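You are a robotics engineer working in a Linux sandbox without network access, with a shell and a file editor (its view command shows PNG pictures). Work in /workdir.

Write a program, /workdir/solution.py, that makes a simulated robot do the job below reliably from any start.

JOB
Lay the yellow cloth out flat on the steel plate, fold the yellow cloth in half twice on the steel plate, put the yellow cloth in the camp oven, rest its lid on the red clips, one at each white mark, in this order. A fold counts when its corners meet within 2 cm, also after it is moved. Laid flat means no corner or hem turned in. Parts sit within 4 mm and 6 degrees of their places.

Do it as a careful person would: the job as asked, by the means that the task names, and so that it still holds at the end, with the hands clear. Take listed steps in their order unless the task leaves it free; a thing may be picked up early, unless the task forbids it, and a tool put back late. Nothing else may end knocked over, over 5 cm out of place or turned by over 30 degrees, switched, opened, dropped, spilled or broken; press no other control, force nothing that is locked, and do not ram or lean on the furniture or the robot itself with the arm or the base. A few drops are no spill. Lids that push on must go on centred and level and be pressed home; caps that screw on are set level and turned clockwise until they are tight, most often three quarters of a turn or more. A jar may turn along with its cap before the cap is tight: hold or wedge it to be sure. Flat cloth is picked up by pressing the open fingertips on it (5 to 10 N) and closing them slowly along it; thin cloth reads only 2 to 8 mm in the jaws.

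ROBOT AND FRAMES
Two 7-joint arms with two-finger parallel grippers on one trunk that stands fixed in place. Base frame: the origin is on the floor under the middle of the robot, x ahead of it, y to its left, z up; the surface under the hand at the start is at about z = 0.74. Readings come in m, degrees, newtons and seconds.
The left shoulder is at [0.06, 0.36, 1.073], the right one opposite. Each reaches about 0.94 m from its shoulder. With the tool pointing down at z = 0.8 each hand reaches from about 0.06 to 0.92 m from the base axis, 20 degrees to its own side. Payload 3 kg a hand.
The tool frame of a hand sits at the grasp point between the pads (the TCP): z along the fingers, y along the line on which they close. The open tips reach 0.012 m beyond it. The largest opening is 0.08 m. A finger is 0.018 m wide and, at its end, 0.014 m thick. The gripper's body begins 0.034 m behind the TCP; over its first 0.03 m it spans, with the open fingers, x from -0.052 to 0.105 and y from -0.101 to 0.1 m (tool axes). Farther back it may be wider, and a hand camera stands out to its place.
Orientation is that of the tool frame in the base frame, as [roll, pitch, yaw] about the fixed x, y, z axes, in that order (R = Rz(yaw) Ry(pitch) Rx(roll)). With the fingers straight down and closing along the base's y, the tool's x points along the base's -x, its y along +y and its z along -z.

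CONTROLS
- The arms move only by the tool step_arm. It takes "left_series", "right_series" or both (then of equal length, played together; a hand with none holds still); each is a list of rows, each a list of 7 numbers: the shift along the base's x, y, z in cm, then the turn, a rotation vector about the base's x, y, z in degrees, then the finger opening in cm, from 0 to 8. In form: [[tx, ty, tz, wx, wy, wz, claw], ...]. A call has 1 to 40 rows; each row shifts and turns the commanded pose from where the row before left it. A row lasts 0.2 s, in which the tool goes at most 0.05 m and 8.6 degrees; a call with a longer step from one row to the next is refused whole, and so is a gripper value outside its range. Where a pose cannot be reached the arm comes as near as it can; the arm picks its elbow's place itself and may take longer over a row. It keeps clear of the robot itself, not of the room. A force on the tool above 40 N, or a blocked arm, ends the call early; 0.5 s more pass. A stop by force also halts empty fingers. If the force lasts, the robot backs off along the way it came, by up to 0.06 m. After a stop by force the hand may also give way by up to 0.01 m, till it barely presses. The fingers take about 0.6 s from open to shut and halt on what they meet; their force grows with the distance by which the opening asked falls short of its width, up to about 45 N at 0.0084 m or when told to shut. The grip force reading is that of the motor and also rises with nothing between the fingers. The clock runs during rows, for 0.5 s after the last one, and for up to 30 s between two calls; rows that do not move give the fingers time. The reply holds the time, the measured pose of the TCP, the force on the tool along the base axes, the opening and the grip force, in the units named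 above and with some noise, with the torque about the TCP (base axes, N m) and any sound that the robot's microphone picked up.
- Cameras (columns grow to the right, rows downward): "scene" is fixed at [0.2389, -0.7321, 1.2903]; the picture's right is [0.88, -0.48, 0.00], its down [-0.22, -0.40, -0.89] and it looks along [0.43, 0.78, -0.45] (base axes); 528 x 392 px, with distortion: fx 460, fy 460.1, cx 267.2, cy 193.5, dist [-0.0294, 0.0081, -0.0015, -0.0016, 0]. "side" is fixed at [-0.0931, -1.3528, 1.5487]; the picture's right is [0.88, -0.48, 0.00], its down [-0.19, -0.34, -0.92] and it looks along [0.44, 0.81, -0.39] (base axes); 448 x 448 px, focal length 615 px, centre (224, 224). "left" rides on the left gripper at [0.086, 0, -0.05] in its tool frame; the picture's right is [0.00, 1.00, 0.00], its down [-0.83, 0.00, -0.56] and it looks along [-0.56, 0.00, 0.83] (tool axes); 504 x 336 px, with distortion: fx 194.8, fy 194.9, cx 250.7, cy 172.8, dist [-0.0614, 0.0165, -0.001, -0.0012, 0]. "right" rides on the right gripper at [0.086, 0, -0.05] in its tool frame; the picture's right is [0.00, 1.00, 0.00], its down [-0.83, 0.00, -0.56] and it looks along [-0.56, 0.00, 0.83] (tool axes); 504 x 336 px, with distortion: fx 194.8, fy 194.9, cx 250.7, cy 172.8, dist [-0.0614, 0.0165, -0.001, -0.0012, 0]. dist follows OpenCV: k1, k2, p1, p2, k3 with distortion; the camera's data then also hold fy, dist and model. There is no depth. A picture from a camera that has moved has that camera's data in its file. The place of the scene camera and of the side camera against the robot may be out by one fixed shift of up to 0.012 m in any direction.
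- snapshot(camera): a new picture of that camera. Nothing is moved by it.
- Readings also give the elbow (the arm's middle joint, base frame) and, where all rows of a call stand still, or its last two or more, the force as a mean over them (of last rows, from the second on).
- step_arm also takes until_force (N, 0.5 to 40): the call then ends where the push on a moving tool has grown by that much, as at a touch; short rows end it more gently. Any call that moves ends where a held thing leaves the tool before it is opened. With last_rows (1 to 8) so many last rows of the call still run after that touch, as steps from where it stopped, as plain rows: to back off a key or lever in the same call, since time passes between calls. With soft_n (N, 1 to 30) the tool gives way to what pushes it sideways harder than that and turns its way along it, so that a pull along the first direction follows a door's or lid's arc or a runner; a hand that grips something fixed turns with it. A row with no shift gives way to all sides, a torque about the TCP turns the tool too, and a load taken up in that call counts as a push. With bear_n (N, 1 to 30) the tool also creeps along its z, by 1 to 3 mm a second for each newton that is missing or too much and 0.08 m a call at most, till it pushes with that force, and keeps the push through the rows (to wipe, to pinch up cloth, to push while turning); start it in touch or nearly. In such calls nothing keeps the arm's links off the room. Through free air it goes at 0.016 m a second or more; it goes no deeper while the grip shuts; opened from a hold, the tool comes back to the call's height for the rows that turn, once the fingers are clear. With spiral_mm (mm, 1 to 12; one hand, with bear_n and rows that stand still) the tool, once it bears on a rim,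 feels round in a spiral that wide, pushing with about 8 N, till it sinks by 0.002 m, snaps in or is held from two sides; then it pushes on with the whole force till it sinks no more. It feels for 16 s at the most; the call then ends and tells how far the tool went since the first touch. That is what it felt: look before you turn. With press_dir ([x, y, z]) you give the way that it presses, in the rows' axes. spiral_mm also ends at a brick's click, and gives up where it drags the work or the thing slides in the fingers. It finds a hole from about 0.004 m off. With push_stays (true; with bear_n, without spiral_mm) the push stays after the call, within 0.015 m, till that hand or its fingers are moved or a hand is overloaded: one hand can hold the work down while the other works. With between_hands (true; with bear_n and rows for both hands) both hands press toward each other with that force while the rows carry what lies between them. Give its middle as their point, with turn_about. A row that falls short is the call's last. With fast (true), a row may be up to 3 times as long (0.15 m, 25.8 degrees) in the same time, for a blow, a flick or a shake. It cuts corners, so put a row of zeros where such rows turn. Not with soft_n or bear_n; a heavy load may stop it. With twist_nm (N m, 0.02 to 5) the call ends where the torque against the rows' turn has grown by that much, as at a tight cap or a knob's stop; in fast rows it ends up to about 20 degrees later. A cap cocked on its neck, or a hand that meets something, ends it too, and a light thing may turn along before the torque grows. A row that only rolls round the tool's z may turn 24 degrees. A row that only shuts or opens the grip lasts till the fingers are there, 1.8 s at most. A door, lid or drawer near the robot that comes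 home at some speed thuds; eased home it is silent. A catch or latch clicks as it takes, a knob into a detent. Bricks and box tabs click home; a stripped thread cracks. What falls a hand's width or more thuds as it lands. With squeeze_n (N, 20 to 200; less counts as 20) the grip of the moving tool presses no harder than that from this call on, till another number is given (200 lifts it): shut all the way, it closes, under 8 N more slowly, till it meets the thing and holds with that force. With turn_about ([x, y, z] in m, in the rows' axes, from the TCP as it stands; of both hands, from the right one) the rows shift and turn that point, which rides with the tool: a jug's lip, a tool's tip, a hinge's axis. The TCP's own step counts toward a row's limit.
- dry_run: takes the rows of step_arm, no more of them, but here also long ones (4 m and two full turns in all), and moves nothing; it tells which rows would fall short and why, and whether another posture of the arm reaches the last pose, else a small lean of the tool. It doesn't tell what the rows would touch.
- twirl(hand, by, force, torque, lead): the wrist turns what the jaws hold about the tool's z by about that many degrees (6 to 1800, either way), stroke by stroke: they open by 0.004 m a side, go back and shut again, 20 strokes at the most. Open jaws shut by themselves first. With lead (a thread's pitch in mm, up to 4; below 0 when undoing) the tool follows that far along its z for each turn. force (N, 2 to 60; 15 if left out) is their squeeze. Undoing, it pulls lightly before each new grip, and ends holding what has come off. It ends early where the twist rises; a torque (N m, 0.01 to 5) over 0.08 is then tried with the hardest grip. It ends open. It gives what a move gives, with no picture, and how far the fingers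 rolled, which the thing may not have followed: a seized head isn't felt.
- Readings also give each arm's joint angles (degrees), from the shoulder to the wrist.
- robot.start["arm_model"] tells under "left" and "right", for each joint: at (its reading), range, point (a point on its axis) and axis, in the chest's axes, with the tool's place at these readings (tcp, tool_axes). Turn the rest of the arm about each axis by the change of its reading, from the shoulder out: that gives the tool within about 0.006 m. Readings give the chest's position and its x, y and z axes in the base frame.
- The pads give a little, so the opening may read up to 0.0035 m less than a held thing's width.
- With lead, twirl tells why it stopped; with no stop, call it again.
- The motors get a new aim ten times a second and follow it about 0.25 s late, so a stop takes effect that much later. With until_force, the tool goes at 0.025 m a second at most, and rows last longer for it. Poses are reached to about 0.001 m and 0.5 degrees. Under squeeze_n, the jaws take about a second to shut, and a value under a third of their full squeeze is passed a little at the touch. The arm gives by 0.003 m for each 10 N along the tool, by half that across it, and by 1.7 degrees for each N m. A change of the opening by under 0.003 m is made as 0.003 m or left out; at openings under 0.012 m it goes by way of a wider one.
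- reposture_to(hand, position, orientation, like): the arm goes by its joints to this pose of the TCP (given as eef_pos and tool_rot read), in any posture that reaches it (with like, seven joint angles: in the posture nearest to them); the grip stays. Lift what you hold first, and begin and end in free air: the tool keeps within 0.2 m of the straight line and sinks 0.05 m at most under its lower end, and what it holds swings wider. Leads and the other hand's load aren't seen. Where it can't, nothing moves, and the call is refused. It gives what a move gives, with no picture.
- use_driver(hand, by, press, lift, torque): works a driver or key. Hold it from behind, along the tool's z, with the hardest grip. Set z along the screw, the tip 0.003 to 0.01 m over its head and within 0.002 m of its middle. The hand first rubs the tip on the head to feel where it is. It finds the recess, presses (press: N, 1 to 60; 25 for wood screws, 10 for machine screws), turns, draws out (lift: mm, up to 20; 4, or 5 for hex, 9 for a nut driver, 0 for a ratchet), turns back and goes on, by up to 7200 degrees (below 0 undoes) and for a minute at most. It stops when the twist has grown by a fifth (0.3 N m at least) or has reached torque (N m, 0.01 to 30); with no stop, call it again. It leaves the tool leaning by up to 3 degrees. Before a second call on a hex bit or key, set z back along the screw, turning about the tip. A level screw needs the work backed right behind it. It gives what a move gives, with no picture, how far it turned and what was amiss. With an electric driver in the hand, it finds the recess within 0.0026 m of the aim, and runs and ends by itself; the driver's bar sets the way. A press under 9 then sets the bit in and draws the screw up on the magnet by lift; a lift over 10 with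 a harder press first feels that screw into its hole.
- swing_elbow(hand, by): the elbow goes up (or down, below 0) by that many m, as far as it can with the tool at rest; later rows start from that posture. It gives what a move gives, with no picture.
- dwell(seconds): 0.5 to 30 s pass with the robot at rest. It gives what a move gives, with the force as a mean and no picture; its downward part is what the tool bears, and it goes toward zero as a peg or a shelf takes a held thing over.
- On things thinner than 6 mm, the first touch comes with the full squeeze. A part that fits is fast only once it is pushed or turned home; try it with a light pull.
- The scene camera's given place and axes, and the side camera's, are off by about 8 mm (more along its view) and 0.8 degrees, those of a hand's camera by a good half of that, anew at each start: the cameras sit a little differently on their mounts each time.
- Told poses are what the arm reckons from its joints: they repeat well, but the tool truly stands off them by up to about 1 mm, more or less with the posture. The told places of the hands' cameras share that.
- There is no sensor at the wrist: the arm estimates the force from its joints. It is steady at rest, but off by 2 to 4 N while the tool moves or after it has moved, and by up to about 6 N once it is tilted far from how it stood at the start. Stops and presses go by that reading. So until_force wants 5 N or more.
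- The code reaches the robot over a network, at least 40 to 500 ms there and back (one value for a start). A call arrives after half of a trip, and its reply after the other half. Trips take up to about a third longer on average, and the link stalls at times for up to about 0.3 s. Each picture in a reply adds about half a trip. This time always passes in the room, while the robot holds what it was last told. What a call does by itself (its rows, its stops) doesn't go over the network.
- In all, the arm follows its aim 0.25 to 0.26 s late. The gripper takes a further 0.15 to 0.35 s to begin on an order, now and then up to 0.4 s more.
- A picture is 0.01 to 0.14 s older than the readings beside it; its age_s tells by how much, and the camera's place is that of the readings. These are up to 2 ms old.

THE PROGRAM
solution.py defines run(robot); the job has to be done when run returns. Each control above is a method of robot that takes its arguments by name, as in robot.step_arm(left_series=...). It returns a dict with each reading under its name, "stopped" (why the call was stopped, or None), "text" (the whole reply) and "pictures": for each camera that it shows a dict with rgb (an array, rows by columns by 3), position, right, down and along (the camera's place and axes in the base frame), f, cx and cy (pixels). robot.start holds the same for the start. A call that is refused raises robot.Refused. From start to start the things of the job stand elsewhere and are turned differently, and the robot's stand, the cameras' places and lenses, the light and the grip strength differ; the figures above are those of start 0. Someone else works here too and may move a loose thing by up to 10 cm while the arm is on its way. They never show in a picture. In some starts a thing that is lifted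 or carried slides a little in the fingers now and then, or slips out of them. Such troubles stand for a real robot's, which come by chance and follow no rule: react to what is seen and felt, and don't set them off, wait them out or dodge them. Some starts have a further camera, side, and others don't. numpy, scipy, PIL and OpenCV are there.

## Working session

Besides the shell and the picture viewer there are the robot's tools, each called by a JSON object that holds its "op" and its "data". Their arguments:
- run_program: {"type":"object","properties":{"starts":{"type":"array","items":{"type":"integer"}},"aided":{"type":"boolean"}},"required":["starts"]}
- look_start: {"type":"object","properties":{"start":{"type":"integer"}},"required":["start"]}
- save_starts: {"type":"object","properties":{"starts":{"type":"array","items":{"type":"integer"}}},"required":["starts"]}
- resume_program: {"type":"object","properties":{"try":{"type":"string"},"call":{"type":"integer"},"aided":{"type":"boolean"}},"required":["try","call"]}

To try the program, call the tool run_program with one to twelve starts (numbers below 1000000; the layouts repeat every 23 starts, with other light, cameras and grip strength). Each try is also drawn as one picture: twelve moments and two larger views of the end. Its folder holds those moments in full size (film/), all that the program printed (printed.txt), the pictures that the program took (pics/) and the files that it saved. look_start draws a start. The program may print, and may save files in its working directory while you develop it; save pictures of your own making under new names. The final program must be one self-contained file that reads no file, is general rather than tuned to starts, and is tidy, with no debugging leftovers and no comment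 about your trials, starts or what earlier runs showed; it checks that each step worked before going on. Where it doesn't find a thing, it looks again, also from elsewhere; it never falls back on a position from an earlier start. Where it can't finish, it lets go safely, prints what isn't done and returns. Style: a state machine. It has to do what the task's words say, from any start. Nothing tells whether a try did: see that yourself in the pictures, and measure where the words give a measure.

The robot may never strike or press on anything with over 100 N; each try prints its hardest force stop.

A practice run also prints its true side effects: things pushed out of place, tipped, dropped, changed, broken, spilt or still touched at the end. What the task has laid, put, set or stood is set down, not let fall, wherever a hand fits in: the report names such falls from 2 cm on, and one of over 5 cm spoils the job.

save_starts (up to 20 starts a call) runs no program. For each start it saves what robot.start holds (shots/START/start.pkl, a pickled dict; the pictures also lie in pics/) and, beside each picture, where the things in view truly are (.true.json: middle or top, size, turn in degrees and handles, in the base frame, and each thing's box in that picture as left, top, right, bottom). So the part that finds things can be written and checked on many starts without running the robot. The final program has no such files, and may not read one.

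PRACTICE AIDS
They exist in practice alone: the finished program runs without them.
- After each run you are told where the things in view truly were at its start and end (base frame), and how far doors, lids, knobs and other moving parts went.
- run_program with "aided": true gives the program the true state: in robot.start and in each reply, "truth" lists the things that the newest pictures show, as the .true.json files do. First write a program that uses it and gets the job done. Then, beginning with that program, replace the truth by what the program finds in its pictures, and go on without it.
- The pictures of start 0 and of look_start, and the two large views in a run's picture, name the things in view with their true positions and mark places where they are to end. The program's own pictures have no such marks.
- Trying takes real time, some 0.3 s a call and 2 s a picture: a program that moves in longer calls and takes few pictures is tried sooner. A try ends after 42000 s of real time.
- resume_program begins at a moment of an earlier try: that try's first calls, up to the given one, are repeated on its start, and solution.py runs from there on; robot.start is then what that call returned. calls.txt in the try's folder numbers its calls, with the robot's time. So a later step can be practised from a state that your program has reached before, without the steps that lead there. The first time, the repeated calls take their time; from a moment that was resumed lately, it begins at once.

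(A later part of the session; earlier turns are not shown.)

```bash
cd /workdir/dev; cat src/40_cloth.py src/60_arms.py
```

```text
# ---------------------------------------------------------------- the cloth

CLOTH = 0.273                   # side of the square cloth
CHECK = CLOTH / 10              # period of its gingham
GRIP_DEPTH = 0.026              # how far inside a hem the TCP is set down for a pinch
BLUR = 0.003                    # how far the outline seen lies outside the true one
CLOSEST = 0.086                 # least spacing of the two hands


@dataclass
class Hem:
    """A straight piece of hem that lies open; the cloth is on the left of the way from start to end."""
    start: np.ndarray
    end: np.ndarray
    shade: int                  # 1 where the outermost stripe is yellow, -1 where it is white
    leg_at_start: float = 0.0   # length of the hem that it meets in a corner, if any
    leg_at_end: float = 0.0

    @property
    def span(self):
        return length(self.end - self.start)

    @property
    def along(self):
        return (self.end - self.start) / self.span

    @property
    def inward(self):
        return np.array([-self.along[1], self.along[0]])


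@dataclass
class Grips:
    """Two pinch points on one hem, the left one first when the hem faces the robot."""
    points: list
    margins: np.ndarray         # from each to the end of what is seen of the hem
    corners: np.ndarray         # whether that end is a corner of the cloth
    worth: float                # their spacing, less what had to be given up in safe distance

    @property
    def yaw(self):
        return heading(self.points[0] - self.points[1]) - 90

    @property
    def spacing(self):
        return length(self.points[0] - self.points[1])

    @property
    def middle(self):
        return (self.points[0] + self.points[1]) / 2

    def moved(self, pivot, shift, turn):
        points = [pivot + shift + spin(UP, turn)[:2, :2] @ (point - pivot) for point in self.points]
        return Grips(points, self.margins, self.corners, self.worth)

    def overhang(self, spacing):
        """How far the middle of the whole hem lies to the left of the middle between the hands."""
        hidden = CLOTH - spacing - self.margins.sum()
        return (self.margins[0] - self.margins[1] + hidden * (int(self.corners[1]) - int(self.corners[0]))) / 2


@dataclass
class Box:
    """The rectangle that the outline follows; sides and corners count from the far one, leftward."""
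    centre: np.ndarray
    yaw: float
    size: np.ndarray            # along yaw and across it
    side_gaps: np.ndarray       # how far the outline strays from each side
    corner_gaps: np.ndarray     # how far it keeps from each corner

    def fits(self, long, short, play, corner_play):
        """Whether the outline is a rectangle with these sides."""
        return (np.abs(np.sort(self.size) - (short, long)).max() < 0.012
                and (self.side_gaps < play).all() and (self.corner_gaps < corner_play).all())

    def diagonal(self, k):
        """The way out over a corner."""
        return unit(self.yaw + 45 + 90 * k)

    def corner(self, k):
        signs = np.array([(1, 1), (-1, 1), (-1, -1), (1, -1)][k])
        return self.centre + (signs * self.size / 2) @ np.array([unit(self.yaw), unit(self.yaw + 90)])


class Cloth:
    """The cloth as one view shows it: its outline and the hems along that outline."""

    def __init__(self, view, centre, reach, plate, z=None):
        self.plan = Plan(view, centre, reach, (z or plate.z) + 0.001, 0.001)
        colours = cv2.GaussianBlur(self.plan.colours, (0, 0), 0.8)
        self.warm = np.nan_to_num(colours[..., WARM])
        not_red = colours[..., GREEN] > -0.3
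        yellow = cv2.morphologyEx(np.uint8((self.warm > 0.78) & not_red), cv2.MORPH_OPEN, disc(1))
        on_table = plate.local(self.plan.xy)[..., 0] > plate.brink + 0.007
        mask = np.uint8((self.warm > 0.1) & not_red & on_table) & cv2.dilate(yellow, disc(25))
        mask = cv2.morphologyEx(cv2.morphologyEx(mask, cv2.MORPH_OPEN, disc(2)), cv2.MORPH_CLOSE, disc(10))
        labels, _ = ndimage.label(mask)
        counts = np.bincount(labels[yellow > 0], minlength=2)[1:]
        if counts.max() < 600:
            raise Unseen('the cloth is not in sight')
        self.mask = ndimage.binary_fill_holes(labels == 1 + np.argmax(counts))
        blind = np.pad(np.isnan(colours[..., WARM]), 1, constant_values=True)
        self.whole = not (cv2.dilate(np.uint8(blind), disc(3))[1:-1, 1:-1] & self.mask).any()
        self.area = self.mask.sum() * self.plan.step ** 2
        self.centre = self.plan.xy[self.mask].mean(0)
        contour = max(cv2.findContours(np.uint8(self.mask), cv2.RETR_EXTERNAL, cv2.CHAIN_APPROX_NONE)[0], key=len)
        self.outline = self.plan.points(contour[::1 if cv2.contourArea(contour, oriented=True) > 0 else -1, 0])

    def box(self):
        (x, y), size, yaw = cv2.minAreaRect(np.float32(1000 * self.outline))
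        size = np.array(size[::1 if abs(wrap(yaw, 180)) <= 45 else -1]) / 1000
        centre, yaw = np.array([x, y]) / 1000, wrap(yaw, 90)
        for _ in range(3):
            offsets, slopes, gaps = [], [], []
            for k in range(4):
                out, along = ((self.outline - centre) @ unit(yaw + 90 * (k + j)) for j in (0, 1))
                side = (out > 0) & (np.abs(along) < size[1 - k % 2] / 2 - 0.022)
                if side.sum() < 10:
                    return Box(centre, yaw, size, np.ones(4), np.ones(4))
                out, along = out[side], along[side]
                offsets.append(np.percentile(out, 65))
                gaps.append(np.abs(out - offsets[-1]).max())
                slopes.append((np.polyfit(along, out, 1)[0], np.ptp(along) ** 2 / (np.std(out) + 0.001)))
            offsets, slopes = np.array(offsets), np.array(slopes)
            centre = centre + (offsets[:2] - offsets[2:]) / 2 @ np.array([unit(yaw), unit(yaw + 90)])
            size = offsets[:2] + offsets[2:]
            yaw -= np.degrees(np.average(slopes[:, 0], weights=slopes[:, 1]))
        box = Box(centre, yaw, size - 2 * BLUR, np.array(gaps), None)
        box.corner_gaps = np.array([0 if self.covers(box.corner(k)) else np.linalg.norm(self.outline - box.corner(k), axis=1).min()
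                                    for k in range(4)])
        return box

    def _straight_stretches(self):
        """Evenly spaced points along each nearly straight stretch of the outline, and the way inward from it."""
        smooth = np.float32(1000 * ndimage.gaussian_filter1d(self.outline, 2.5, axis=0, mode='wrap'))
        bends = sorted(np.argmin(np.abs(smooth - p).sum(1)) for p in cv2.approxPolyDP(smooth, 3.5, True))
        for first, last in zip(bends, bends[1:] + [bends[0] + len(smooth)]):
            points = np.take(self.outline, np.arange(first, last + 1), axis=0, mode='wrap')
            if length(points[-1] - points[0]) > 0.02:
                middle, along = fit_line(points)
                along *= np.sign(along @ (points[-1] - points[0]))
                inward = np.array([-along[1], along[0]])
                ticks = np.arange((points[0] - middle) @ along, (points[-1] - middle) @ along, 0.001)
                bow = np.polyfit((points - middle) @ along, (points - middle) @ inward, 2 if len(ticks) > 80 else 1)
                yield middle + ticks[:, None] * along + np.polyval(bow, ticks)[:, None] * inward, inward

    def hems(self, checks=2):
        """Hems, in order round the outline: behind them so many checks run parallel, beginning with a whole stripe."""
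        depths = 0.004 + np.arange(27 * checks) * CHECK / 27
        pieces = []
        for line, inward in self._straight_stretches():
            warm = self.plan.read(self.warm, line[:, None] + depths[:, None] * inward)
            waves = (warm * np.exp(-2j * np.pi * (depths / CHECK - 0.25))).reshape(-1, checks, 27).mean(2)
            waves = ndimage.uniform_filter1d(waves, 27, axis=0, mode='reflect')
            runs = []
            for shade, blur in ((1, 0.0026), (-1, 0.0013)):
                depth = blur - np.angle(shade * waves * np.exp(2j * np.pi * blur / CHECK)) * CHECK / (2 * np.pi)
                good = ((np.abs(depth - blur) < 0.0033) & (np.abs(waves) > 0.06)).all(1)
                for run, in ndimage.find_objects(ndimage.label(good)[0]):
                    if run.stop - run.start >= 18:
                        ends = line[[run.start, run.stop - 1]] + depth[run, 0].mean() * inward
                        runs.append((run.start, Hem(ends[0], ends[1], shade)))
            pieces += [hem for _, hem in sorted(runs, key=lambda run: run[0])]
        return join_hems(pieces)

    def covers(self, point):
        return self.plan.read(self.mask, np.array([point]))[0] > 0.5

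    def single_grips(self):
        """Pinch points for one hand, each with the way inward: near corners first, then on hems, then on the bare outline."""
        def worth(hem):
            leg = max(hem.leg_at_start, hem.leg_at_end)
            return hem.span + 0.2 * (leg > 0) + 0.5 * leg

        for hem in sorted(self.hems(1), key=worth, reverse=True):
            along = 0.04 if hem.leg_at_start else hem.span - 0.04 if hem.leg_at_end else hem.span / 2
            yield hem.start + along * hem.along + GRIP_DEPTH * hem.inward, hem.inward
        for point in self.outline[::len(self.outline) // 6]:
            inward = unit(heading(self.centre - point))
            yield point + GRIP_DEPTH * inward, inward

    def hem_grips(self):
        """For each hem, pleated or not, that is open far enough: where two hands can pinch one layer of it."""
        hems = self.hems()
        for k, first in enumerate(hems):
            last = None
            for hem in hems[k:] + hems[:k]:
                if last and not (hem.shade == last.shade and length(hem.start - last.end) < 0.07
                                 and abs(wrap(heading(hem.along) - heading(first.along))) < 30):
                    break
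                last = hem
                span, legs = length(last.end - first.start), np.array([first.leg_at_start, last.leg_at_end])
                corners = (legs > 0.06) & ((legs == legs.max()) | (span > CLOTH - 0.02))
                ends = ((first.start, first.along, first.inward), (last.end, -last.along, last.inward))
                wanted, least = np.array([(0.04, 0.033) if corner else
                                          (0.016, 0.012) if self.covers(end - 0.025 * along + 0.012 * inward) else
                                          (0.032, 0.025) for corner, (end, along, inward) in zip(corners, ends)]).T
                share = max(0.0, (CLOSEST + wanted.sum() - span) / (wanted - least).sum())
                if share <= 1:
                    margins = wanted + share * (least - wanted)
                    points = [end + m * along + GRIP_DEPTH * inward for m, (end, along, inward) in zip(margins, ends)]
                    yield Grips(points, margins, corners, span - wanted.sum())


def join_hems(hems):
    """Join pieces that are in line with each other, and mark the corners where two hems meet."""
    def meeting(a, b):
        return length(b.start - a.end), wrap(heading(b.along) - heading(a.along))

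    k = 0
    while len(hems) > 1 and k < len(hems):
        a, b = hems[k - 1], hems[k]
        gap, turn = meeting(a, b)
        if gap < 0.035 and abs(turn) < 16 and a.shade == b.shade and abs((b.start - a.end) @ a.inward) < 0.007:
            a.end = b.end
            del hems[k]
        else:
            k += 1
    for a, b in zip(hems, hems[1:] + hems[:1]):
        gap, turn = meeting(a, b)
        if gap < 0.045 and abs(turn - 90) < 18:
            a.end = b.start = crossing(a.start, a.along, b.start, b.along)
            a.leg_at_end, b.leg_at_start = b.span, a.span
    return [hem for hem in hems if hem.span > 0.025]


# ---------------------------------------------------------------- the arms

@dataclass
class Pose:
    """Where a hand is to go; whatever is None stays as it is."""
    place: object = None
    axes: object = None
    opening: float = None


def attitude(hand, axes):
    """The tool's tilt (a level rotation vector) and its yaw, the latter within the range of that wrist."""
    normal = np.cross(-UP, axes[:, 2])
    tilt = normal / max(length(normal), 1e-9) * np.degrees(np.arctan2(length(normal), -axes[2, 2]))
    middle = -63.0 * SIDE[hand]
    return np.r_[tilt[:2], middle + wrap(heading(-spin(tilt, -1) @ axes[:, 0]) - middle)]


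def cramped(hand, place, axes):
    """Whether a hand points outward close to its shoulder: unless the elbow is swung out, the wrist may flip there."""
    arm = place[:2] - SHOULDER[hand]
    return length(arm) < 0.71 and axes[:2, 2] @ unit(heading(arm)) > 0.35


class Arms:
    """The two arms: their last readings, their moves and their cameras."""

    def __init__(self, robot):
        self.robot, self.state = robot, robot.start
        self.opening = {hand: min(8.0, round(100 * self.width(hand), 1)) for hand in HANDS}
        self.mounts = {hand: np.zeros(6) for hand in HANDS}
        self.table = dict.fromkeys(HANDS)

    def tcp(self, hand):
        return np.array(self.state[hand + '_eef_pos'])

    def axes(self, hand):
        return Rotation.from_euler('xyz', self.state[hand + '_tool_rot'], degrees=True).as_matrix()

    def width(self, hand):
        return self.state[hand + '_grip_width']

    def force(self, hand):
        return np.array(self.state[hand + '_force'])

    def look(self, hand):
        picture = self.robot.snapshot(camera=hand)['pictures'][hand]
        view = View(picture, self.tcp(hand), self.axes(hand), self.width(hand), self.mounts[hand], self.table[hand])
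        self.table[hand] = view.table
        return view

    def rows(self, ways, step, turn):
        """Rows for straight moves through ways, each of which gives some hands a Pose."""
        hands = [hand for hand in HANDS if any(hand in way for way in ways)]
        now = {h: np.r_[self.tcp(h), attitude(h, self.axes(h)), self.opening[h]] for h in hands}
        tracks = {h: [now[h]] for h in hands}
        for way in ways:
            goal = {h: now[h].copy() for h in hands}
            for h, pose in way.items():
                if pose.place is not None:
                    goal[h][:3] = pose.place
                if pose.axes is not None:
                    goal[h][3:6] = attitude(h, pose.axes)
                if pose.opening is not None:
                    goal[h][6] = pose.opening
            gaps = [goal[h] - now[h] for h in hands]
            count = int(max(max(length(g[:3]) / step, (length(g[3:5]) + abs(g[5])) / turn) for g in gaps)) + 1
            for h in hands:
                tracks[h] += list(np.linspace(now[h], goal[h], count + 1)[1:])
            now = goal
        series = {}
        for h in hands:
            track = np.array(tracks[h])
            turns = (Rotation.from_rotvec(at(track[:, 3:5], 0), degrees=True)
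                     * Rotation.from_rotvec(track[:, 5:6] * UP, degrees=True))
            series[h] = np.c_[100 * np.diff(track[:, :3], axis=0),
                              (turns[1:] * turns[:-1].inv()).as_rotvec(degrees=True), track[1:, 6]].tolist()
        return series

    def play(self, series, **options):
        """Run rows. Returns whether a touch ended them; any other stop is trouble."""
        for first in range(0, max(map(len, series.values())), 40):
            part = {hand: rows[first:first + 40] for hand, rows in series.items()}
            self.state = self.robot.step_arm(**{hand + '_series': rows for hand, rows in part.items()}, **options)
            self.opening.update({hand: rows[-1][6] for hand, rows in part.items()})
            stopped = self.state['stopped']
            if stopped and 'left the tool' in stopped:
                raise Slipped('a hand lost its hold')
            if stopped and 'until_force' in options:
                return True
            if stopped:
                raise Trouble('a move was stopped: ' + stopped)
            if 'out of reach' in self.state['text']:
                raise Unreachable('a pose is out of reach')
        return False

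    def move(self, *ways, step=0.045, turn=8.0, **options):
        return self.play(self.rows(ways, step, turn), **options)

    def travel(self, way):
        """Go through free air to poses; on the way each arm turns, high up, into a plain posture with its elbow out."""
        def station(hand, place, axes):
            arm = place[:2] - SHOULDER[hand]
            reach = np.clip(length(arm), 0.65 if cramped(hand, place, axes) else 0.56, 0.7)
            return at(SHOULDER[hand] + reach * unit(heading(arm)), max(place[2], SURFACE_Z + 0.24))

        self.rise(way, SURFACE_Z + 0.14)
        self.move({hand: Pose(station(hand, self.tcp(hand), self.axes(hand)), None, pose.opening) for hand, pose in way.items()})
        for hand, pose in way.items():
            self.reposture(hand, station(hand, pose.place, pose.axes), pose.axes)
        self.move(way)

    def wing(self, hand, axes, opening):
        """Go to a pose ahead of the shoulder and swing the elbow out, ready for cramped poses."""
        self.travel({hand: Pose(at(SHOULDER[hand] + 0.65 * unit(-9 * SIDE[hand]), SURFACE_Z + 0.25), axes, opening)})
        self.state = self.robot.swing_elbow(hand=hand, by=-0.05)

    def reposture(self, hand, place, axes):
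        inward = -SIDE[hand] * heading(place[:2] - SHOULDER[hand])
        roll = inward + SIDE[hand] * attitude(hand, axes)[2]
        out = float(np.interp(roll, (-205, -185, 85, 100), (55, 15, 15, 0)))
        for like in ({'like': [inward - out, 20, out, 110, 0, 50, float(np.clip(roll, -200, 112))]}, {}):
            try:
                self.state = self.robot.reposture_to(
                    hand=hand, position=place.tolist(),
                    orientation=Rotation.from_matrix(axes).as_euler('xyz', degrees=True).tolist(), **like)
                return
            except self.robot.Refused:
                log('REFUSED', self.state[hand + '_joint angles'])
                continue
        self.move({hand: Pose(place, axes)})

    def arrive(self, *ways, within=0.002, **options):
        """Move, then take out what is left of the distance to the last way."""
        self.move(*ways, {hand: Pose() for hand in ways[-1]}, **options)
        for _ in range(3):
            gaps = {hand: pose.place - self.tcp(hand) for hand, pose in ways[-1].items()}
            if all(length(gap) < within for gap in gaps.values()):
                return
            self.move({hand: Pose(self.tcp(hand) + gap * (1 if length(gap) > 0.003 else 0.6), ways[-1][hand].axes)
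                       for hand, gap in gaps.items()})

    def work(self, hands, openings, shift=(0, 0, 0), **options):
        """Rows that run through finger openings, all with the same shift of the hands."""
        rows = [[*(100 * np.asarray(shift, float)), 0, 0, 0, opening] for opening in openings]
        return self.play({hand: rows for hand in hands}, **options)

    def shut(self, hands, **options):
        """Close the fingers fully; a soft thing that gives way in them can end a call early."""
        for _ in range(4):
            with suppress(Slipped):
                return self.work(hands, [0, 0], **options)

    def holds(self, hand):
        return self.opening[hand] == 0 and self.width(hand) > 0.0008

    def rise(self, hands, z):
        """Lift hands straight up to at least a height."""
        low = {hand: Pose(at(self.tcp(hand), z)) for hand in hands if self.tcp(hand)[2] < z - 0.005}
        if low:
            with suppress(Unreachable):
                self.move(low)
        if any(self.tcp(hand)[2] < z - 0.04 for hand in low):
            raise Unreachable('a hand does not get clear')
```

```bash
cd /workdir/dev; cat src/70_laundry.py
```

```text
# ---------------------------------------------------------------- handling the cloth

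NARROW = 0.15                   # closer together than this, both hands turn their cameras outward


class Laundry:
    """What the hands do to the cloth. Places are given in the plate's axes u and v."""

    def __init__(self, arms, plate):
        self.arms, self.plate = arms, plate
        self.obstacles = []     # centre and radius of what the right hand has to keep clear of
        self.outward = False    # whether the right hand's camera points away from the left hand

    def spot(self, u, v, height):
        return at(self.plate.point(u, v), self.plate.z + height)

    def aside(self, hand):
        return Pose(self.spot(-0.2, -0.03 + 0.33 * SIDE[hand], 0.25))

    def pair(self, middle, spacing, yaw=0.0, pitch=0.0, roll=0.0, opening=None):
        """Both hands side by side across the heading yaw, their fingers closing along it; roll lowers the left one."""
        swing = tipped(yaw, pitch) @ tipped(yaw - 90, roll)
        across = swing @ at(unit(yaw + 90), 0) * spacing / 2
        if self.outward:
            lean = np.interp(spacing, (CLOSEST, 0.105, NARROW), (20, 13, 10))
            right = tool(yaw + 90, np.interp(spacing, (0.13, NARROW), (20, 10)))
        else:
            lean = np.interp(spacing, (NARROW, 0.18), (15, 10))
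            right = tool(yaw - 90, -lean)
        return {'left': Pose(middle + across, swing @ tool(yaw - 90, lean), opening),
                'right': Pose(middle - across, swing @ right, opening)}

    def see(self, around=None):
        """Look down on the cloth, by default on the plate."""
        around = self.plate.point(-0.02, 0.04) if around is None else around
        arm = around - [0.125, 0] - SHOULDER['left']
        place = SHOULDER['left'] + arm * np.clip(length(arm), 0.5, 0.78) / length(arm)
        self.arms.rise(HANDS, self.plate.z + 0.1)
        self.arms.move({'right': self.aside('right'), 'left': Pose(at(self.arms.tcp('left'), self.plate.z + 0.14))})
        self.arms.travel({'left': Pose(at(place, self.plate.z + 0.275), tool(-179, -34), 8)})
        self.arms.move({'left': Pose()}, {'left': Pose()})
        return Cloth(self.arms.look('left'), around, 0.28, self.plate)

    def approach(self, hand, pose):
        """Bring one hand to just over a pose, with the other one out of its way."""
        other = HANDS[hand == 'left']
        self.arms.move({other: self.aside(other)})
        self.arms.travel({hand: Pose(at(pose.place, self.plate.z + 0.14), pose.axes, pose.opening)})
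        self.arms.arrive({hand: Pose(at(pose.place, self.plate.z + 0.045), pose.axes)})

    def approach_pair(self, middle, spacing, yaw, opening):
        """Bring both hands to just over a pair of points; sharp angles are taken only low down, where the arms clear each other."""
        def way(height, spacing, yaw):
            return self.pair(at(middle, self.plate.z + height), spacing, yaw, opening=opening)

        mild = max(yaw, -45)
        start = way(0.22, spacing, mild)
        for hand, pose in start.items():
            pose.place = self.spot(-0.12, 0.02 + 0.17 * SIDE[hand], 0.22)
        self.arms.travel(start)
        self.arms.move(way(0.15, spacing + 0.04, mild), way(0.13, spacing, mild), way(0.11, spacing, yaw))
        self.arms.arrive(way(0.045, spacing, yaw))

    def press(self, hands, force):
        arms = self.arms
        high = {hand: Pose(at(arms.tcp(hand), self.plate.z + 0.018)) for hand in hands if arms.tcp(hand)[2] > self.plate.z + 0.02}
        if high:
            arms.move(high, step=0.02)
        arms.work(hands, [arms.opening[hands[0]]] * 4, bear_n=force)

    def pinch(self, hands, drift=None, force=7):
        """Press open fingers on the cloth and close them; with drift, the finger on that side stays where it is."""
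        arms, shift = self.arms, (0, 0, 0) if drift is None else at(drift * 0.0025, 0)
        self.press(hands, force)
        for _ in range(4):
            widest = 100 * max(arms.width(hand) for hand in hands)
            with suppress(Slipped):
                arms.work(hands, [*np.arange(widest - 0.5, 0.2, -0.5), 0], shift, bear_n=force)
                break
        arms.shut(hands, bear_n=force)
        self.check_hold(hands)

    def check_hold(self, hands):
        if not all(self.arms.holds(hand) for hand in hands):
            raise Slipped('the cloth is not in the fingers')

    def let_go(self, hands, shift):
        self.arms.work(hands, [1, 2, 3, 4, 5, 5], shift)

    def put_down(self):
        """Lower onto the plate whatever hangs from the hands, and open them."""
        arms, plate = self.arms, self.plate
        hands = [hand for hand in HANDS if arms.holds(hand)]
        if hands:
            middle = np.mean([arms.tcp(hand) for hand in hands], 0)
            if middle[2] > plate.z + 0.04 or plate.local(middle)[0] < plate.brink + 0.02:
                v = 0.04 if 'left' in hands else -0.03
                path = (at(middle, max(middle[2], plate.z + 0.24)), self.spot(-0.15, v, 0.26), self.spot(-0.075, v, 0.06))
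                with suppress(Trouble):
                    for hand in set(HANDS) - set(hands):
                        arms.move({hand: Pose(arms.tcp(hand) + 0.04 * UP, opening=4)}, {hand: self.aside(hand)})
                for point in path:
                    shift = point - np.mean([arms.tcp(hand) for hand in hands], 0)
                    with suppress(Trouble):
                        arms.move({hand: Pose(arms.tcp(hand) + shift) for hand in hands}, step=0.03)
        with suppress(Trouble):
            self.let_go(HANDS, (0, 0, 0.003))

    def slide(self, grip, goal, turn):
        """Press the left hand's open fingers on the cloth at grip, carry that point to goal and turn it."""
        self.approach('left', Pose(grip, tool(-15 - turn / 2), 8))
        self.press(('left',), 6)
        self.arms.move({'left': Pose(at(goal, self.arms.tcp('left')[2]), tool(-15 + turn / 2))}, step=0.008, turn=4, bear_n=6)

    def corner_heights(self, box):
        """How high each corner stands, from how its outline shifts between two views to either side of this one."""
        arms, middle, aside, tips = self.arms, self.arms.tcp('left'), 0.13, []
        for side in (1, -1):
            arms.move({'left': Pose(middle + at(side * aside * unit(self.plate.yaw + 90), 0))}, {'left': Pose()}, {'left': Pose()})
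            view = arms.look('left')
            outline = Cloth(view, box.centre, 0.2, self.plate).outline
            tips.append([((outline - box.centre) @ box.diagonal(k)).max() for k in range(4)])
        return np.subtract(*tips) * (-1, -1, 1, 1) * (view.place[2] - self.plate.z) / (np.sqrt(2) * aside)

    def iron(self, corner, outward):
        """Brush a raised corner outward with the shut left fingers, just clear of the cloth, and press it down."""
        arms, arm = self.arms, corner - SHOULDER['left']
        yaw = heading(arm) + (90 if heading(arm) > -12 and length(arm) > 0.72 else -90)
        axes = tipped(heading(arm), np.interp(length(arm), (0.77, 0.85), (0, 18))) @ tool(yaw)

        def tips(inside):
            return corner - inside * outward - TIP * axes[:2, 2]

        self.approach('left', Pose(tips(0.06), axes, 0))
        self.press(('left',), 4)
        clear = arms.tcp('left')[2] + 0.004
        arms.move({'left': Pose(at(arms.tcp('left'), clear))}, {'left': Pose(at(tips(0.014), clear))}, step=0.008)
        arms.work(('left',), [0] * 5, bear_n=8)

    def hang_by_one(self, place, inward):
        """Pick the cloth up at one point and draw it onto the plate over the table's edge."""
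        arms, edge, lane = self.arms, self.plate.brink, 0.065
        arm = place - SHOULDER['left']
        if length(arm) < PLUMB_REACH:
            yaw = -63 + wrap(heading(inward) + 90 + 63, 180)
            side = np.sign(unit(yaw - 90) @ inward)
            self.approach('left', Pose(place, tool(yaw), 4))
            self.pinch(('left',), inward)
        else:
            side = 1
            self.approach('left', Pose(place, tool(heading(arm), 30), 4))
            self.pinch(('left',))
        axes, v = tool(self.plate.yaw - 90 * side), self.plate.local(place)[1]
        arms.move({'left': Pose(at(arms.tcp('left'), self.plate.z + 0.16))},
                  {'left': Pose(self.spot(edge + 0.05, 0.85 * v, 0.34))},
                  {'left': Pose(self.spot(edge - 0.08, (v + lane) / 2, 0.34), axes)},
                  {'left': Pose(self.spot(edge - 0.08, lane, 0.26))}, step=0.04)
        self.check_hold(('left',))
        arms.move(*[{'left': Pose(self.spot(edge + u, lane, height))} for u, height in ((-0.05, 0.16), (0.05, 0.1), (0.23, 0.05))],
                  {'left': Pose(self.spot(edge + 0.31, lane, 0.035), tipped(self.plate.yaw, 15) @ axes)}, step=0.035)
        self.let_go(('left',), (0, 0, 0.003))

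    def turns_outward(self, grips):
        return grips.spacing < NARROW or wrap(grips.yaw - self.plate.yaw) < -8

    def can_take(self, grips, spare=0.0):
        """Whether both hands get at these grips on the plate, with so much to spare."""
        yaw, outward = wrap(grips.yaw - self.plate.yaw), self.turns_outward(grips)
        left, right = grips.points
        bulk = [right + (0.12 if outward else 0.04) * unit(grips.yaw - 90), right + 0.09 * unit(grips.yaw)]
        room = all(length(point - centre) > radius + spare for point in bulk for centre, radius in self.obstacles)
        reach = all(length(point - SHOULDER[hand]) < PLUMB_REACH - 0.01 - spare for hand, point in zip(HANDS, grips.points))
        on_plate = all(u > 0.018 + spare - self.plate.half[0] and abs(v) < self.plate.half[1] - 0.018 - spare
                       for u, v in self.plate.local([left, right]))
        return room and reach and on_plate and -65 + 400 * spare < yaw < (5 if outward else 25) - 400 * spare

    def way_to_take(self, cloth, grips):
        """The least shift and turn of the cloth about its middle after which the grips can be taken; None if there is none."""
        def cost(move):
            return np.hypot(*move[:2]) + 0.0012 * abs(move[2])

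        steps = np.arange(-0.12, 0.121, 0.015)
        for u, v, turn in sorted(product(steps, steps, range(-60, 61, 6)), key=cost):
            shift = self.plate.point(u, v) - self.plate.centre
            if self.can_take(grips.moved(cloth.centre, shift, turn), 0.014):
                return shift, turn
        return None

    def take_hem(self, grips):
        """Pinch a hem with both hands, lift it and pull it taut; returns the hands' spacing."""
        arms = self.arms
        self.outward = self.turns_outward(grips)
        self.approach_pair(grips.middle, grips.spacing, grips.yaw, 4)
        self.pinch(HANDS, unit(grips.yaw))
        middle = (arms.tcp('left') + arms.tcp('right')) / 2
        spacing = grips.spacing + 0.002
        high = self.spot(-0.14, 0.04, 0.22)
        arms.move(self.pair(at(middle, self.plate.z + 0.08), spacing, grips.yaw), self.pair(high, spacing, self.plate.yaw), step=0.03)
        widest = CLOTH - np.maximum(grips.margins, 0.035).sum()
        if widest > spacing + 0.005:
            arms.move(self.pair(high, widest, self.plate.yaw), step=0.002, until_force=5)
            spacing = length(arms.tcp('left') - arms.tcp('right')) - 0.003
        self.check_hold(HANDS)
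        return spacing

    def lane(self, overhang, spacing):
        """The v along which to carry a hem, so that the cloth lands on the plate and the right hand has room."""
        return max(0.02 - overhang, spacing / 2 - (0.005 if self.outward else 0.09))

    def draw_over_edge(self, spacing, overhang):
        """Hang the cloth beyond the table's edge and draw it onto the plate; its far hem comes to lie nearest."""
        def way(u, height, pitch=0, roll=0, yaw=0):
            return self.pair(self.spot(self.plate.brink + u, v, height), spacing, self.plate.yaw + yaw, pitch, roll)

        v, roll = self.lane(overhang, spacing), np.clip(200 * overhang, -15, 15)
        self.arms.move(way(0.05, 0.28, 0, roll), way(-0.05, 0.29, 0, roll), way(-0.06, 0.18, 0, roll), step=0.04)
        self.check_hold(HANDS)
        self.arms.move(way(0.01, 0.13, 0, roll), way(0.14, 0.08, 5, roll / 2), way(0.21, 0.05, 15, 0, -4),
                       way(0.25, 0.034, 25, 0, -8), step=0.03)
        self.let_go(HANDS, (0, 0, 0.002))

    def lay_out(self, spacing, overhang):
        """Lift the cloth by its hem over the far side of the plate and lay it down toward the robot."""
        def way(u, height, pitch=0):
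            return self.pair(self.spot(u, v, height), spacing, self.plate.yaw, pitch)

        arms, v = self.arms, self.lane(overhang, spacing)
        arms.move(way(-0.04, 0.25, 15), way(0.04, 0.275, 35), way(0.085, 0.27, 45), step=0.04)
        arms.move(way(0.1, 0.26, 50), step=0.007)
        arms.work(HANDS, [0] * 3)
        self.check_hold(HANDS)
        arms.move(way(0.095, 0.245, 50), way(0.035, 0.21, 35), step=0.02)
        arms.move(way(-0.045, 0.13, 15), way(-0.115, 0.06), way(-0.142, 0.04), way(-0.145, 0.019), step=0.03)
        arms.work(HANDS, [0] * 2, bear_n=3)
        arms.work(HANDS, np.arange(0.7, 4.8, 0.5), at(-0.0027 * unit(self.plate.yaw), 0), bear_n=3)

    def fold_square(self, box):
        """Halve the flat cloth; the crease comes to lie on the far side."""
        self.outward = False
        self.approach_pair(box.centre, 0.2, box.yaw, 3.5)
        self.pinch(HANDS)
        self.lay_halves(box.centre, box.yaw, 0.2, 0.017, self.plate.point(-0.113, 0.04), self.plate.yaw)

    def fold_strip(self, box):
        """Halve the folded cloth, holding the middle of its crease in the left hand and of its two hems in the right one.

        On flat hems a pinch gathers the top layer alone. So the left hand first draws the cloth along
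        and lifts it, till the ridge from its own pinch has run across and both hems arch up.
        """
        arms, spacing, ahead = self.arms, VAR['sp'], unit(box.yaw)
        middle = box.centre + (box.size[0] / 2 - VAR['edge'] - spacing / 2) * ahead + VAR['bias'] * unit(box.yaw + 90)
        self.outward = True
        self.approach_pair(middle, spacing, box.yaw - 90, 4)
        self.press(HANDS, 3)
        arms.move({'right': Pose(arms.tcp('right') + VAR['hover'] * UP, opening=VAR['op'])})
        self.pinch(('left',))
        PIC(self)
        left, right = arms.tcp('left'), arms.tcp('right')
        arms.move({'left': Pose(left + at(VAR['draw'] * ahead, 0.004)), 'right': Pose(right + at(VAR['draw'] * ahead, 0))},
                  {'left': Pose(left + at(VAR['draw'] * ahead, VAR['lift']))}, step=0.005)
        PIC(self)
        self.pinch(('right',), force=4)
        PIC(self)
        VAR['w'] = '%.1f/%.1f' % tuple(1000 * arms.width(hand) for hand in HANDS)
        self.lay_halves(middle, box.yaw - 90, spacing, 0.02, self.plate.point(-0.105, 0.055), self.plate.yaw - 3)

    def lay_halves(self, middle, across, spacing, loop, goal, yaw):
        """Lift the cloth, held loop below the line that halves it, so that its halves hang side by side.

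        Then draw them onto the plate over the table's edge, toward the heading yaw, till they lie round goal.
        """
        def way(ahead, height, pitch=0):
            return self.pair(at(goal + ahead * unit(yaw), self.plate.z + height), spacing, yaw, pitch)

        arms = self.arms
        arms.move(self.pair(at(middle, self.plate.z + 0.11), spacing, across),
                  self.pair(at(middle, self.plate.z + 0.145), spacing, max(across, -65)), step=0.02)
        edge = (self.plate.brink - self.plate.local(goal)[0]) / np.cos(np.radians(yaw - self.plate.yaw))
        arms.move(way(0, 0.17), way(edge - 0.055, 0.165), way(edge - 0.055, 0.06), step=0.025)
        self.check_hold(HANDS)
        crease = CLOTH / 4 - loop
        arms.move(way(edge + 0.03, 0.05), way(crease - 0.022, 0.04, 5), way(crease, 0.026, 5), step=0.02)
        arms.work(HANDS, [1, 2, 3, 3])
        arms.move(way(CLOTH / 4 + 0.027, 0.028, 15), step=0.012)

    def push_back(self, crease, v, goal):
        """Push the folded cloth toward the robot by its crease, from the u crease to the u goal."""
        arms = self.arms
        self.approach('left', Pose(self.plate.point(crease + 0.025, v), tool(self.plate.yaw), 7))
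        self.press(('left',), 3)
        arms.move({'left': Pose(at(self.plate.point(goal + 0.007, v), arms.tcp('left')[2]))}, step=0.008, bear_n=3)
        clear = arms.tcp('left') + 0.004 * UP
        arms.move({'left': Pose(clear)}, *[{'left': Pose(clear + at(0.012 * unit(self.plate.yaw), rise))} for rise in (0, 0.05)])

    def take_overhang(self, v):
        """Take all layers by their faces where they stand out over the table's edge, and lift the cloth."""
        def tips(u, height, tilt, opening=None):
            axes = tipped(self.plate.yaw, tilt) @ tool(self.plate.yaw + 90)
            return {'right': Pose(self.spot(self.plate.brink + u, v, height) - TIP * axes[:, 2], axes, opening)}

        arms = self.arms
        arms.move({'left': self.aside('left')})
        arms.travel(tips(0.02, 0.15, 0, 7))
        arms.move(tips(-0.02, 0.07, 50), tips(-0.035, 0.003, 50), step=0.03)
        arms.arrive(tips(0.012, 0.001, 50), step=0.012)
        with suppress(Slipped):
            arms.move(tips(-0.003, 0.005, 50, 0), step=0.002)
        arms.shut(('right',))
        VAR['w'] = '%.1f' % (1000 * arms.width('right'))
        if arms.width('right') < 0.002:
            raise Slipped('not all layers of the cloth are in the fingers')
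        arms.move(tips(0.02, 0.065, 38), tips(0.06, 0.13, 15), tips(0.09, 0.18, 0), step=0.015, turn=5)
        self.check_hold(('right',))

    def lay_in(self, oven):
        """Draw the hanging cloth over the rim and onto the oven's floor."""
        arms, across = self.arms, heading(oven.centre - SHOULDER['right']) - 78

        def way(ahead, height):
            return {'right': Pose(at(oven.centre + ahead * unit(across), self.plate.z + RIM_TOP + height), tool(across + VAR['flip']))}

        arms.move(way(-0.19, 0.1), way(-0.18, 0.075), step=0.015, turn=5)
        self.check_hold(('right',))
        arms.move(way(-0.11, 0.05), way(-0.03, 0.003), way(0.01, -0.02), way(0.055, -0.026), step=0.012)
        arms.work(('right',), [1, 2, 3, 4, 4])
        arms.rise(('right',), self.plate.z + RIM_TOP + 0.1)


VAR = dict(op=4.0, hover=0.002, lift=0.01, bias=0.0, flip=270, draw=0.028, edge=0.007, sp=0.112)
```

```bash
cd /workdir/dev; cat src/80_job.py
```

```text
# ---------------------------------------------------------------- the job

# Poses (x, y, z, yaw, lean) from which each hand looks over the table, with its camera turned to several sides
SURVEY = {'left': [(0.66, 0.40, 1.00, 0, -10), (0.70, 0.12, 0.96, 0, -20), (0.72, 0.10, 0.92, -90, 0), (0.74, 0.24, 0.97, -179, -20)],
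          'right': [(0.66, -0.22, 1.00, 0, -10), (0.68, 0.03, 0.96, 0, -10), (0.70, 0.05, 0.92, 90, 0), (0.66, -0.02, 0.97, 179, -25)]}
# Places (u, v) beside the plate over which a hand searches its own half of the table
VANTAGES = ((0.08, 0.35), (-0.05, 0.47), (0.12, 0.15), (-0.08, 0.2), (0.0, 0.0))
HANDY = 0.755                   # the oven's distance from the right shoulder at which all of its rim is in easy reach
FLAT_HOME = (-0.012, 0.03)      # the flat cloth's place on the plate
IRON_HOME = (-0.052, 0.055)     # and where the left hand reaches all of its corners
STEPS = ('lay the cloth out flat', 'fold it once', 'fold it again', 'put it in the oven', 'set the clips', 'rest the lid on them')
# How often a state may be entered, if not the usual number of times
USUAL_LIMIT = 10
LIMITS = dict(survey=3, find_things=6, inspect=90, spread=50, smooth=30, hang=15, check_corners=20, iron=15,
              offer=20, check_clips=30, take_clip=12, set_clip=14)


class Job:
    """The state machine. Each state is a method that does one thing and returns the next state."""

    def __init__(self, robot):
        self.arms = Arms(robot)
        self.plate = self.laundry = self.fitter = self.views = None
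        self.done = 0               # how many of the STEPS
        self.visits = Counter()
        self.cloth = self.box = self.cloth_place = self.stack_v = None
        self.last_lay = None        # how the cloth came to lie: 'drawn', 'out', 'smoothed' or 'folded'
        self.misses = self.slides = 0
        self.raised, self.ironed = [], Counter()
        self.oven = self.oven_start = self.rail = self.lid_place = None
        self.grip = self.mark = None

    def run(self):
        state = self.survey
        while state and self.visits[state.__name__] < LIMITS.get(state.__name__, USUAL_LIMIT):
            self.visits[state.__name__] += 1
            try:
                TAG[0] = state.__name__
                state = state()
            except Trouble as trouble:
                LOGFAIL(state)
                print(f'{state.__name__}: {trouble}')
                state = self.recovery(state)
        self.finish()

    def recovery(self, state):
        """The state from which to go on after trouble in this one."""
        if self.laundry is None:
            return self.survey
        if state == self.find_things:
            return state
        if self.done < 4:
            self.laundry.put_down()
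            return self.offer if state == self.stow and self.visits['stow'] % 3 else self.inspect
        if self.done < 5:
            return self.check_clips
        return self.rescue_lid

    def finish(self):
        if self.laundry:
            with suppress(Trouble):
                if self.done < 4:
                    self.laundry.put_down()
                self.arms.rise(HANDS, self.plate.z + 0.19)
                self.arms.move({hand: self.laundry.aside(hand) for hand in HANDS})
        print('Not done: ' + ', '.join(STEPS[self.done:]) if self.done < len(STEPS) else 'The job is done.')

    # ---- finding things

    def tour(self):
        """Views of the table from both hands."""
        arms, views = self.arms, {hand: [] for hand in HANDS}
        arms.rise(HANDS, SURFACE_Z + 0.15)
        park = {hand: Pose(np.array([0.55, 0.05 + 0.3 * SIDE[hand], 1.0]), tool(0), 8) for hand in HANDS}
        (arms.travel if self.plate else arms.move)(park)
        for hand in HANDS[::-1]:
            for x, y, z, yaw, lean in SURVEY[hand]:
                arms.move({hand: Pose((x, y, z), tool(yaw, lean))}, {hand: Pose()})
                views[hand].append(arms.look(hand))
            arms.move({hand: park[hand]})
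        return views

    def search(self, see, hands, last):
        """What see(hand, place) finds at its last known place, or else from one vantage after another."""
        tries = [] if last is None else [(min(hands, key=lambda hand: length(last - SHOULDER[hand])), last)]
        for hand, place in tries + [(hand, self.plate.point(u, v * SIDE[hand])) for hand in hands for u, v in VANTAGES]:
            other = HANDS[hand == 'left']
            if length(self.arms.tcp(other) - self.laundry.aside(other).place) > 0.03:
                self.arms.rise((other,), self.plate.z + 0.19)
                self.arms.move({other: self.laundry.aside(other)})
            with suppress(Trouble):
                return see(hand, place)
        raise Trouble('it is not to be found')

    def see_oven(self, back=0.055):
        last = self.oven
        self.oven, view = self.search(lambda _, place: self.fitter.see_oven(place, last and last.yaw, back), ('right',), last and last.centre)
        return view

    def spot_cloth(self, views):
        sights = []
        for view in views['left'] + views['right']:
            with suppress(Trouble):
                sights.append(Cloth(view, self.plate.point(0.08, 0), 0.62, self.plate))
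        if not sights:
            raise Trouble('the cloth is not on the table')
        self.cloth_place = max(sights, key=lambda cloth: (cloth.whole, cloth.area)).centre

    def spot_rail(self, views):
        """Where the clips stand on their rail."""
        z = self.plate.z + RAIL_TOP + CLIP_BACK
        clips = max((find_clips(view, self.plate.centre, 0.6, z) for view in views['right']), key=len)
        clips = [clip for clip in clips if not self.oven or length(clip.place - self.oven.centre) > RIM + 0.03]
        if not clips:
            raise Trouble('no clip is in sight')
        self.rail = np.median([clip.place for clip in clips], 0)
        return clips

    def survey(self):
        views = self.tour()
        self.arms.mounts, plate = calibrate(views, find_plate(views['left'] + views['right']))
        plate.brink = find_brink(views['left'] + views['right'], plate)
        self.plate, self.views = plate, views
        self.laundry, self.fitter = Laundry(self.arms, plate), Fitter(self.arms, plate)
        return self.find_things

    def find_things(self):
        views, self.views = self.views or self.tour(), None
        self.spot_cloth(views)
        self.see_oven()
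        self.laundry.obstacles = [(self.oven.centre, RIM + 0.025)] + [(clip.place, 0.035) for clip in self.spot_rail(views)]
        return self.inspect

    # ---- the cloth

    def inspect(self):
        """Look at the cloth and choose what it needs next."""
        plate, laundry = self.plate, self.laundry
        try:
            self.cloth = laundry.see(self.cloth_place)
            if not self.cloth.whole:
                self.cloth = laundry.see(self.cloth.centre)
        except Unseen:
            return self.find_things
        self.box = box = self.cloth.box()
        on_plate = np.abs(plate.local(self.cloth.centre)).max() < plate.half.min() - 0.02
        self.cloth_place = None if on_plate else self.cloth.centre
        LOGBOX(self)
        if self.done >= 2 and box.fits(CLOTH / 2 + 0.003, CLOTH / 2 + 0.003, 0.013, 0.013):
            self.done = 3
            return self.draw_oven if self.oven_start is None else self.offer
        if self.done in (1, 2) and box.size[0] < box.size[1] and box.fits(CLOTH, CLOTH / 2, 0.017, (0.016, 0.01, 0.01, 0.016)):
            self.done = 2
            return self.fold_again
        self.done, share = 0, self.cloth.area / CLOTH ** 2
        if not on_plate:
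            return self.hang
        if box.fits(CLOTH, CLOTH, 0.0125, 0.025):
            home = length(box.centre - plate.point(*FLAT_HOME)) < 0.02 and abs(wrap(box.yaw - plate.yaw, 90)) < 5
            return self.check_corners if home else self.smooth
        if self.last_lay == 'out' and share > 0.85:
            return self.smooth
        return self.unfold if self.last_lay and share < 0.57 else self.spread

    def hang(self):
        """Draw the cloth out by one point."""
        def fit(grip):
            u = self.plate.local(grip[0])[0]
            return length(grip[0] - SHOULDER['left']) < PLUMB_REACH and u > self.plate.brink + 0.03

        grips = sorted(self.cloth.single_grips(), key=fit, reverse=True)
        self.last_lay, self.slides, self.misses = None, 0, self.misses + 1
        self.laundry.hang_by_one(*grips[(self.misses - 1) % len(grips)])
        self.misses, self.cloth_place = 0, None
        return self.inspect

    def unfold(self):
        """Lift the top layer by its middle, so that a doubled cloth falls open."""
        self.last_lay = None
        OUT.append('unfold')
        self.laundry.hang_by_one(self.cloth.centre, unit(self.plate.yaw))
        return self.inspect

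    def spread(self):
        """Take the best hem that faces the robot with both hands and spread the cloth from it."""
        laundry, cloth = self.laundry, self.cloth

        def facing(grips):
            return abs(wrap(grips.yaw - self.plate.yaw + 20))

        options = [grips for grips in cloth.hem_grips() if facing(grips) < 95]
        grips = max(options, key=lambda g: g.worth + 0.03 * laundry.can_take(g) - 0.0002 * facing(g), default=None)
        if grips is None:
            return self.hang
        if not laundry.can_take(grips):
            way = laundry.way_to_take(cloth, grips)
            if way is None or self.slides >= 2:
                return self.hang
            self.slides += 1
            OUT.append('s%.0f/%.0f' % (1000 * length(way[0]), way[1]))
            laundry.slide(cloth.centre, cloth.centre + way[0], way[1])
            return self.inspect
        last, self.last_lay, self.slides, self.ironed = self.last_lay, None, 0, Counter()
        spacing = laundry.take_hem(grips)
        if last != 'smoothed' and spacing > (0.125 if last == 'drawn' else 0.155):
            laundry.lay_out(spacing, grips.overhang(spacing))
            self.last_lay = 'out'
        else:
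            laundry.draw_over_edge(spacing, grips.overhang(spacing))
            self.last_lay = 'drawn'
        OUT.append(self.last_lay + '%.0f' % (1000 * spacing))
        return self.inspect

    def smooth(self):
        """Slide the cloth to its place on the plate; going away from the robot, this also turns out what is tucked under."""
        plate, box = self.plate, self.box
        u = max(FLAT_HOME[0], plate.local(box.centre)[0] + 0.045) if self.last_lay == 'out' else FLAT_HOME[0]
        goal, turn = plate.point(u, FLAT_HOME[1]), wrap(plate.yaw - box.yaw, 90)
        lead = 0.025 * unit(heading(goal - box.centre))
        self.last_lay = 'smoothed'
        OUT.append('sm')
        self.laundry.slide(box.centre + lead, goal + spin(UP, turn)[:2, :2] @ lead, turn)
        return self.inspect

    def check_corners(self):
        """The cloth is flat if no corner stands up or is turned in."""
        heights, gaps = self.laundry.corner_heights(self.box), self.box.corner_gaps
        LOGEARS(self, heights, gaps)
        self.raised = [k for k in range(4) if (heights[k] > 0.009 or gaps[k] > 0.007) and not self.ironed[k]
                       or heights[k] > 0.014 and self.ironed[k] < 2]
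        if self.raised:
            return self.iron
        if heights.max() > 0.016 or gaps.max() > 0.0095:
            self.last_lay = 'smoothed'
            return self.spread
        self.done = 1
        return self.fold_once

    def iron(self):
        box = self.box
        if any(length(box.corner(k) - SHOULDER['left']) > 0.86 for k in self.raised):
            goal = self.plate.point(*IRON_HOME)
            self.laundry.slide(box.centre, goal, 0)
            box.centre = goal
        for k in self.raised:
            self.ironed[k] += 1
            self.laundry.iron(box.corner(k), box.diagonal(k))
        return self.inspect

    def fold_once(self):
        self.last_lay = 'folded'
        self.laundry.fold_square(self.box)
        return self.inspect

    def fold_again(self):
        self.laundry.fold_strip(self.box)
        return self.inspect

    def offer(self):
        """Push the folded cloth back till its open end stands out over the table's edge."""
        plate, depth = self.plate, self.box.size[0]
        overhang = 0.028 + 0.006 * (self.visits['stow'] % 3)
        cloth = self.cloth or self.laundry.see()
        self.cloth = None
        outline = plate.local(cloth.outline)
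        self.stack_v = (outline[:, 1].min() + outline[:, 1].max()) / 2
        crease = np.percentile(outline[:, 0], 88) - BLUR
        if crease < plate.brink - overhang + depth + 0.006:
            return self.stow
        self.laundry.push_back(crease, self.stack_v, plate.brink - overhang + depth)
        return self.offer

    def stow(self):
        self.laundry.take_overhang(self.stack_v - 0.01)
        self.laundry.lay_in(self.oven)
        return self.check_stowed

    def check_stowed(self):
        view = self.see_oven(back=0)
        self.cloth = Cloth(view, self.oven.centre, 0.16, self.plate, self.plate.z + OVEN_FLOOR + 0.003)
        self.box = self.cloth.box()
        LOGBOX(self)
        self.done = 4
        return self.check_clips

    # ---- the oven and the clips

    def draw_oven(self):
        """Draw the oven a little toward the right arm, if the far marks are not in easy reach."""
        self.see_oven()
        oven, arm = self.oven, self.oven.centre - SHOULDER['right']
        turn = np.clip(wrap(heading(arm) + 34 - oven.yaw, 72), -20, 0)
        shift = np.clip(max(length(arm) - HANDY, 0.1 * np.radians(-turn)), 0, max(0.04, length(arm) - HANDY - 0.02))
        self.oven_start = oven
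        if shift > 0.008:
            self.fitter.draw_oven(oven, -shift * unit(heading(arm)), turn)
            self.oven = Oven(oven.centre - shift * unit(heading(arm)), oven.yaw + turn)
            self.see_oven()
        return self.inspect if self.done < 4 else self.check_clips

    def check_clips(self):
        """Look which marks still lack a clip, and choose the farthest."""
        view = self.see_oven()
        oven = self.oven
        seen = find_clips(view, oven.centre, RIM + 0.03, self.plate.z + RIM_TOP + CLIP_BACK)
        bare = [mark for mark in oven.marks if all(length(clip.place - ring(oven.centre, RIM, mark)) > 0.02 for clip in seen)]
        if not bare:
            self.done = 5
            return self.fetch_lid
        self.mark = max(bare, key=lambda mark: unit(mark)[0])
        if self.arms.holds('right'):
            return self.set_clip
        return self.draw_oven if length(oven.centre - SHOULDER['right']) > HANDY + 0.035 else self.take_clip

    def take_clip(self):
        z = self.plate.z + RAIL_TOP

        def see(hand, place):
            view = self.fitter.look_down(hand, place, z + 0.175, opening=8)
            return self.spot_rail({hand: [view]})

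        clips = self.search(see, ('right',), self.rail)
        clip = min(clips, key=lambda clip: clip.place[1])
        toward = wrap(clip.yaw + 90, 180)
        self.grip = self.fitter.take_clip(clip, z, toward)
        return self.check_clips

    def set_clip(self):
        fitter, seat, toward = self.fitter, self.plate.z + RIM_TOP, self.fitter.facing(self.oven, self.mark)
        place = fitter.see_mark(self.oven, self.mark)
        for _ in range(3):
            fitter.set_clip(place, seat, toward, self.grip)
            clip = fitter.see_clip(Clip(place, self.mark + 90, CLIP), seat + CLIP_BACK, toward)
            OUT[-1] += '/%.1f' % (1000 * length(clip.place - place))
            if length(clip.place - place) < 0.003:
                return self.take_clip if self.visits['set_clip'] < 5 else self.check_clips
            self.grip = fitter.take_clip(clip, seat, toward)
        raise Trouble('the clip does not stay at its mark')

    # ---- the lid

    def handover(self):
        """A free place on the plate that both hands reach."""
        def cost(place):
            crowding = max(0.0, RIM + LID + 0.04 - length(place - self.oven.centre))
            return 10 * crowding + 10 * max(0.0, length(place - SHOULDER['right']) - PLUMB_REACH + 0.01) + length(place - self.plate.centre)

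        return min((self.plate.point(u, v) for u, v in product(np.arange(-0.15, 0, 0.01), np.arange(-0.03, 0.12, 0.01))), key=cost)

    def fetch_lid(self):
        """Bring the lid within reach of the right hand."""
        fitter, z = self.fitter, self.plate.z
        lid = self.search(lambda hand, place: fitter.see_lid(hand, place, z), HANDS, self.lid_place)
        self.lid_place, goal = lid.centre, self.handover()
        if length(lid.centre - SHOULDER['right']) < PLUMB_REACH + 0.005:
            return self.rest_lid
        if length(lid.centre - SHOULDER['left']) > PLUMB_REACH + 0.005:
            self.lid_place = next(p for p in np.linspace(lid.centre, goal, 50) if length(p - SHOULDER['left']) < PLUMB_REACH - 0.008)
            fitter.draw_lid(lid, self.lid_place)
            return self.fetch_lid
        self.move_lid('left', lid, Lid(goal, self.plate.yaw + 90, z))
        return self.rest_lid

    def move_lid(self, hand, lid, goal):
        try:
            self.fitter.take_lid(hand, lid)
            short = self.fitter.carry_lid(hand, goal)
            OUT.append('dz%.0f' % (1000 * short))
            if abs(short) > 0.0045:
                raise Trouble('the lid does not come down on its seat')
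        finally:
            self.lid_place = self.arms.tcp(hand)[:2]
        self.fitter.leave_lid(hand)

    def rest_lid(self):
        self.see_oven(back=0)
        lid = self.fitter.see_lid('right', self.lid_place, self.plate.z)
        if length(lid.centre - SHOULDER['right']) > PLUMB_REACH + 0.005:
            return self.fetch_lid
        self.move_lid('right', lid, Lid(self.oven.centre, self.oven.yaw, self.plate.z + LID_SEAT))
        return self.check_lid

    def check_lid(self):
        seat = Lid(self.oven.centre, self.oven.yaw, self.plate.z + LID_SEAT)
        lid = self.fitter.see_lid('right', seat.centre, seat.z)
        LOGLID(self, lid, seat)
        if length(lid.centre - seat.centre) > 0.003 or abs(wrap(lid.yaw - seat.yaw, 180)) > 4:
            self.move_lid('right', lid, seat)
            return self.check_lid
        self.done = 6
        return None

    def rescue_lid(self):
        """After trouble with the lid: set it down on the plate, wherever it is, and check the clips again."""
        arms, fitter, z = self.arms, self.fitter, self.plate.z
        free = Lid(self.handover(), self.plate.yaw + 90, z)
        for hand in HANDS:
            if arms.holds(hand):
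                fitter.carry_lid(hand, free)
                fitter.leave_lid(hand)
                self.lid_place = free.centre
        arms.work(HANDS, [5, 5])
        arms.rise(HANDS, z + 0.19)
        if self.lid_place is not None and length(self.lid_place - self.oven.centre) < RIM / 2:
            self.move_lid('right', fitter.see_lid('right', self.lid_place, z + LID_SEAT + 0.004), free)
        self.done = 4
        return self.check_clips


def run(robot):
    Job(robot).run()
```

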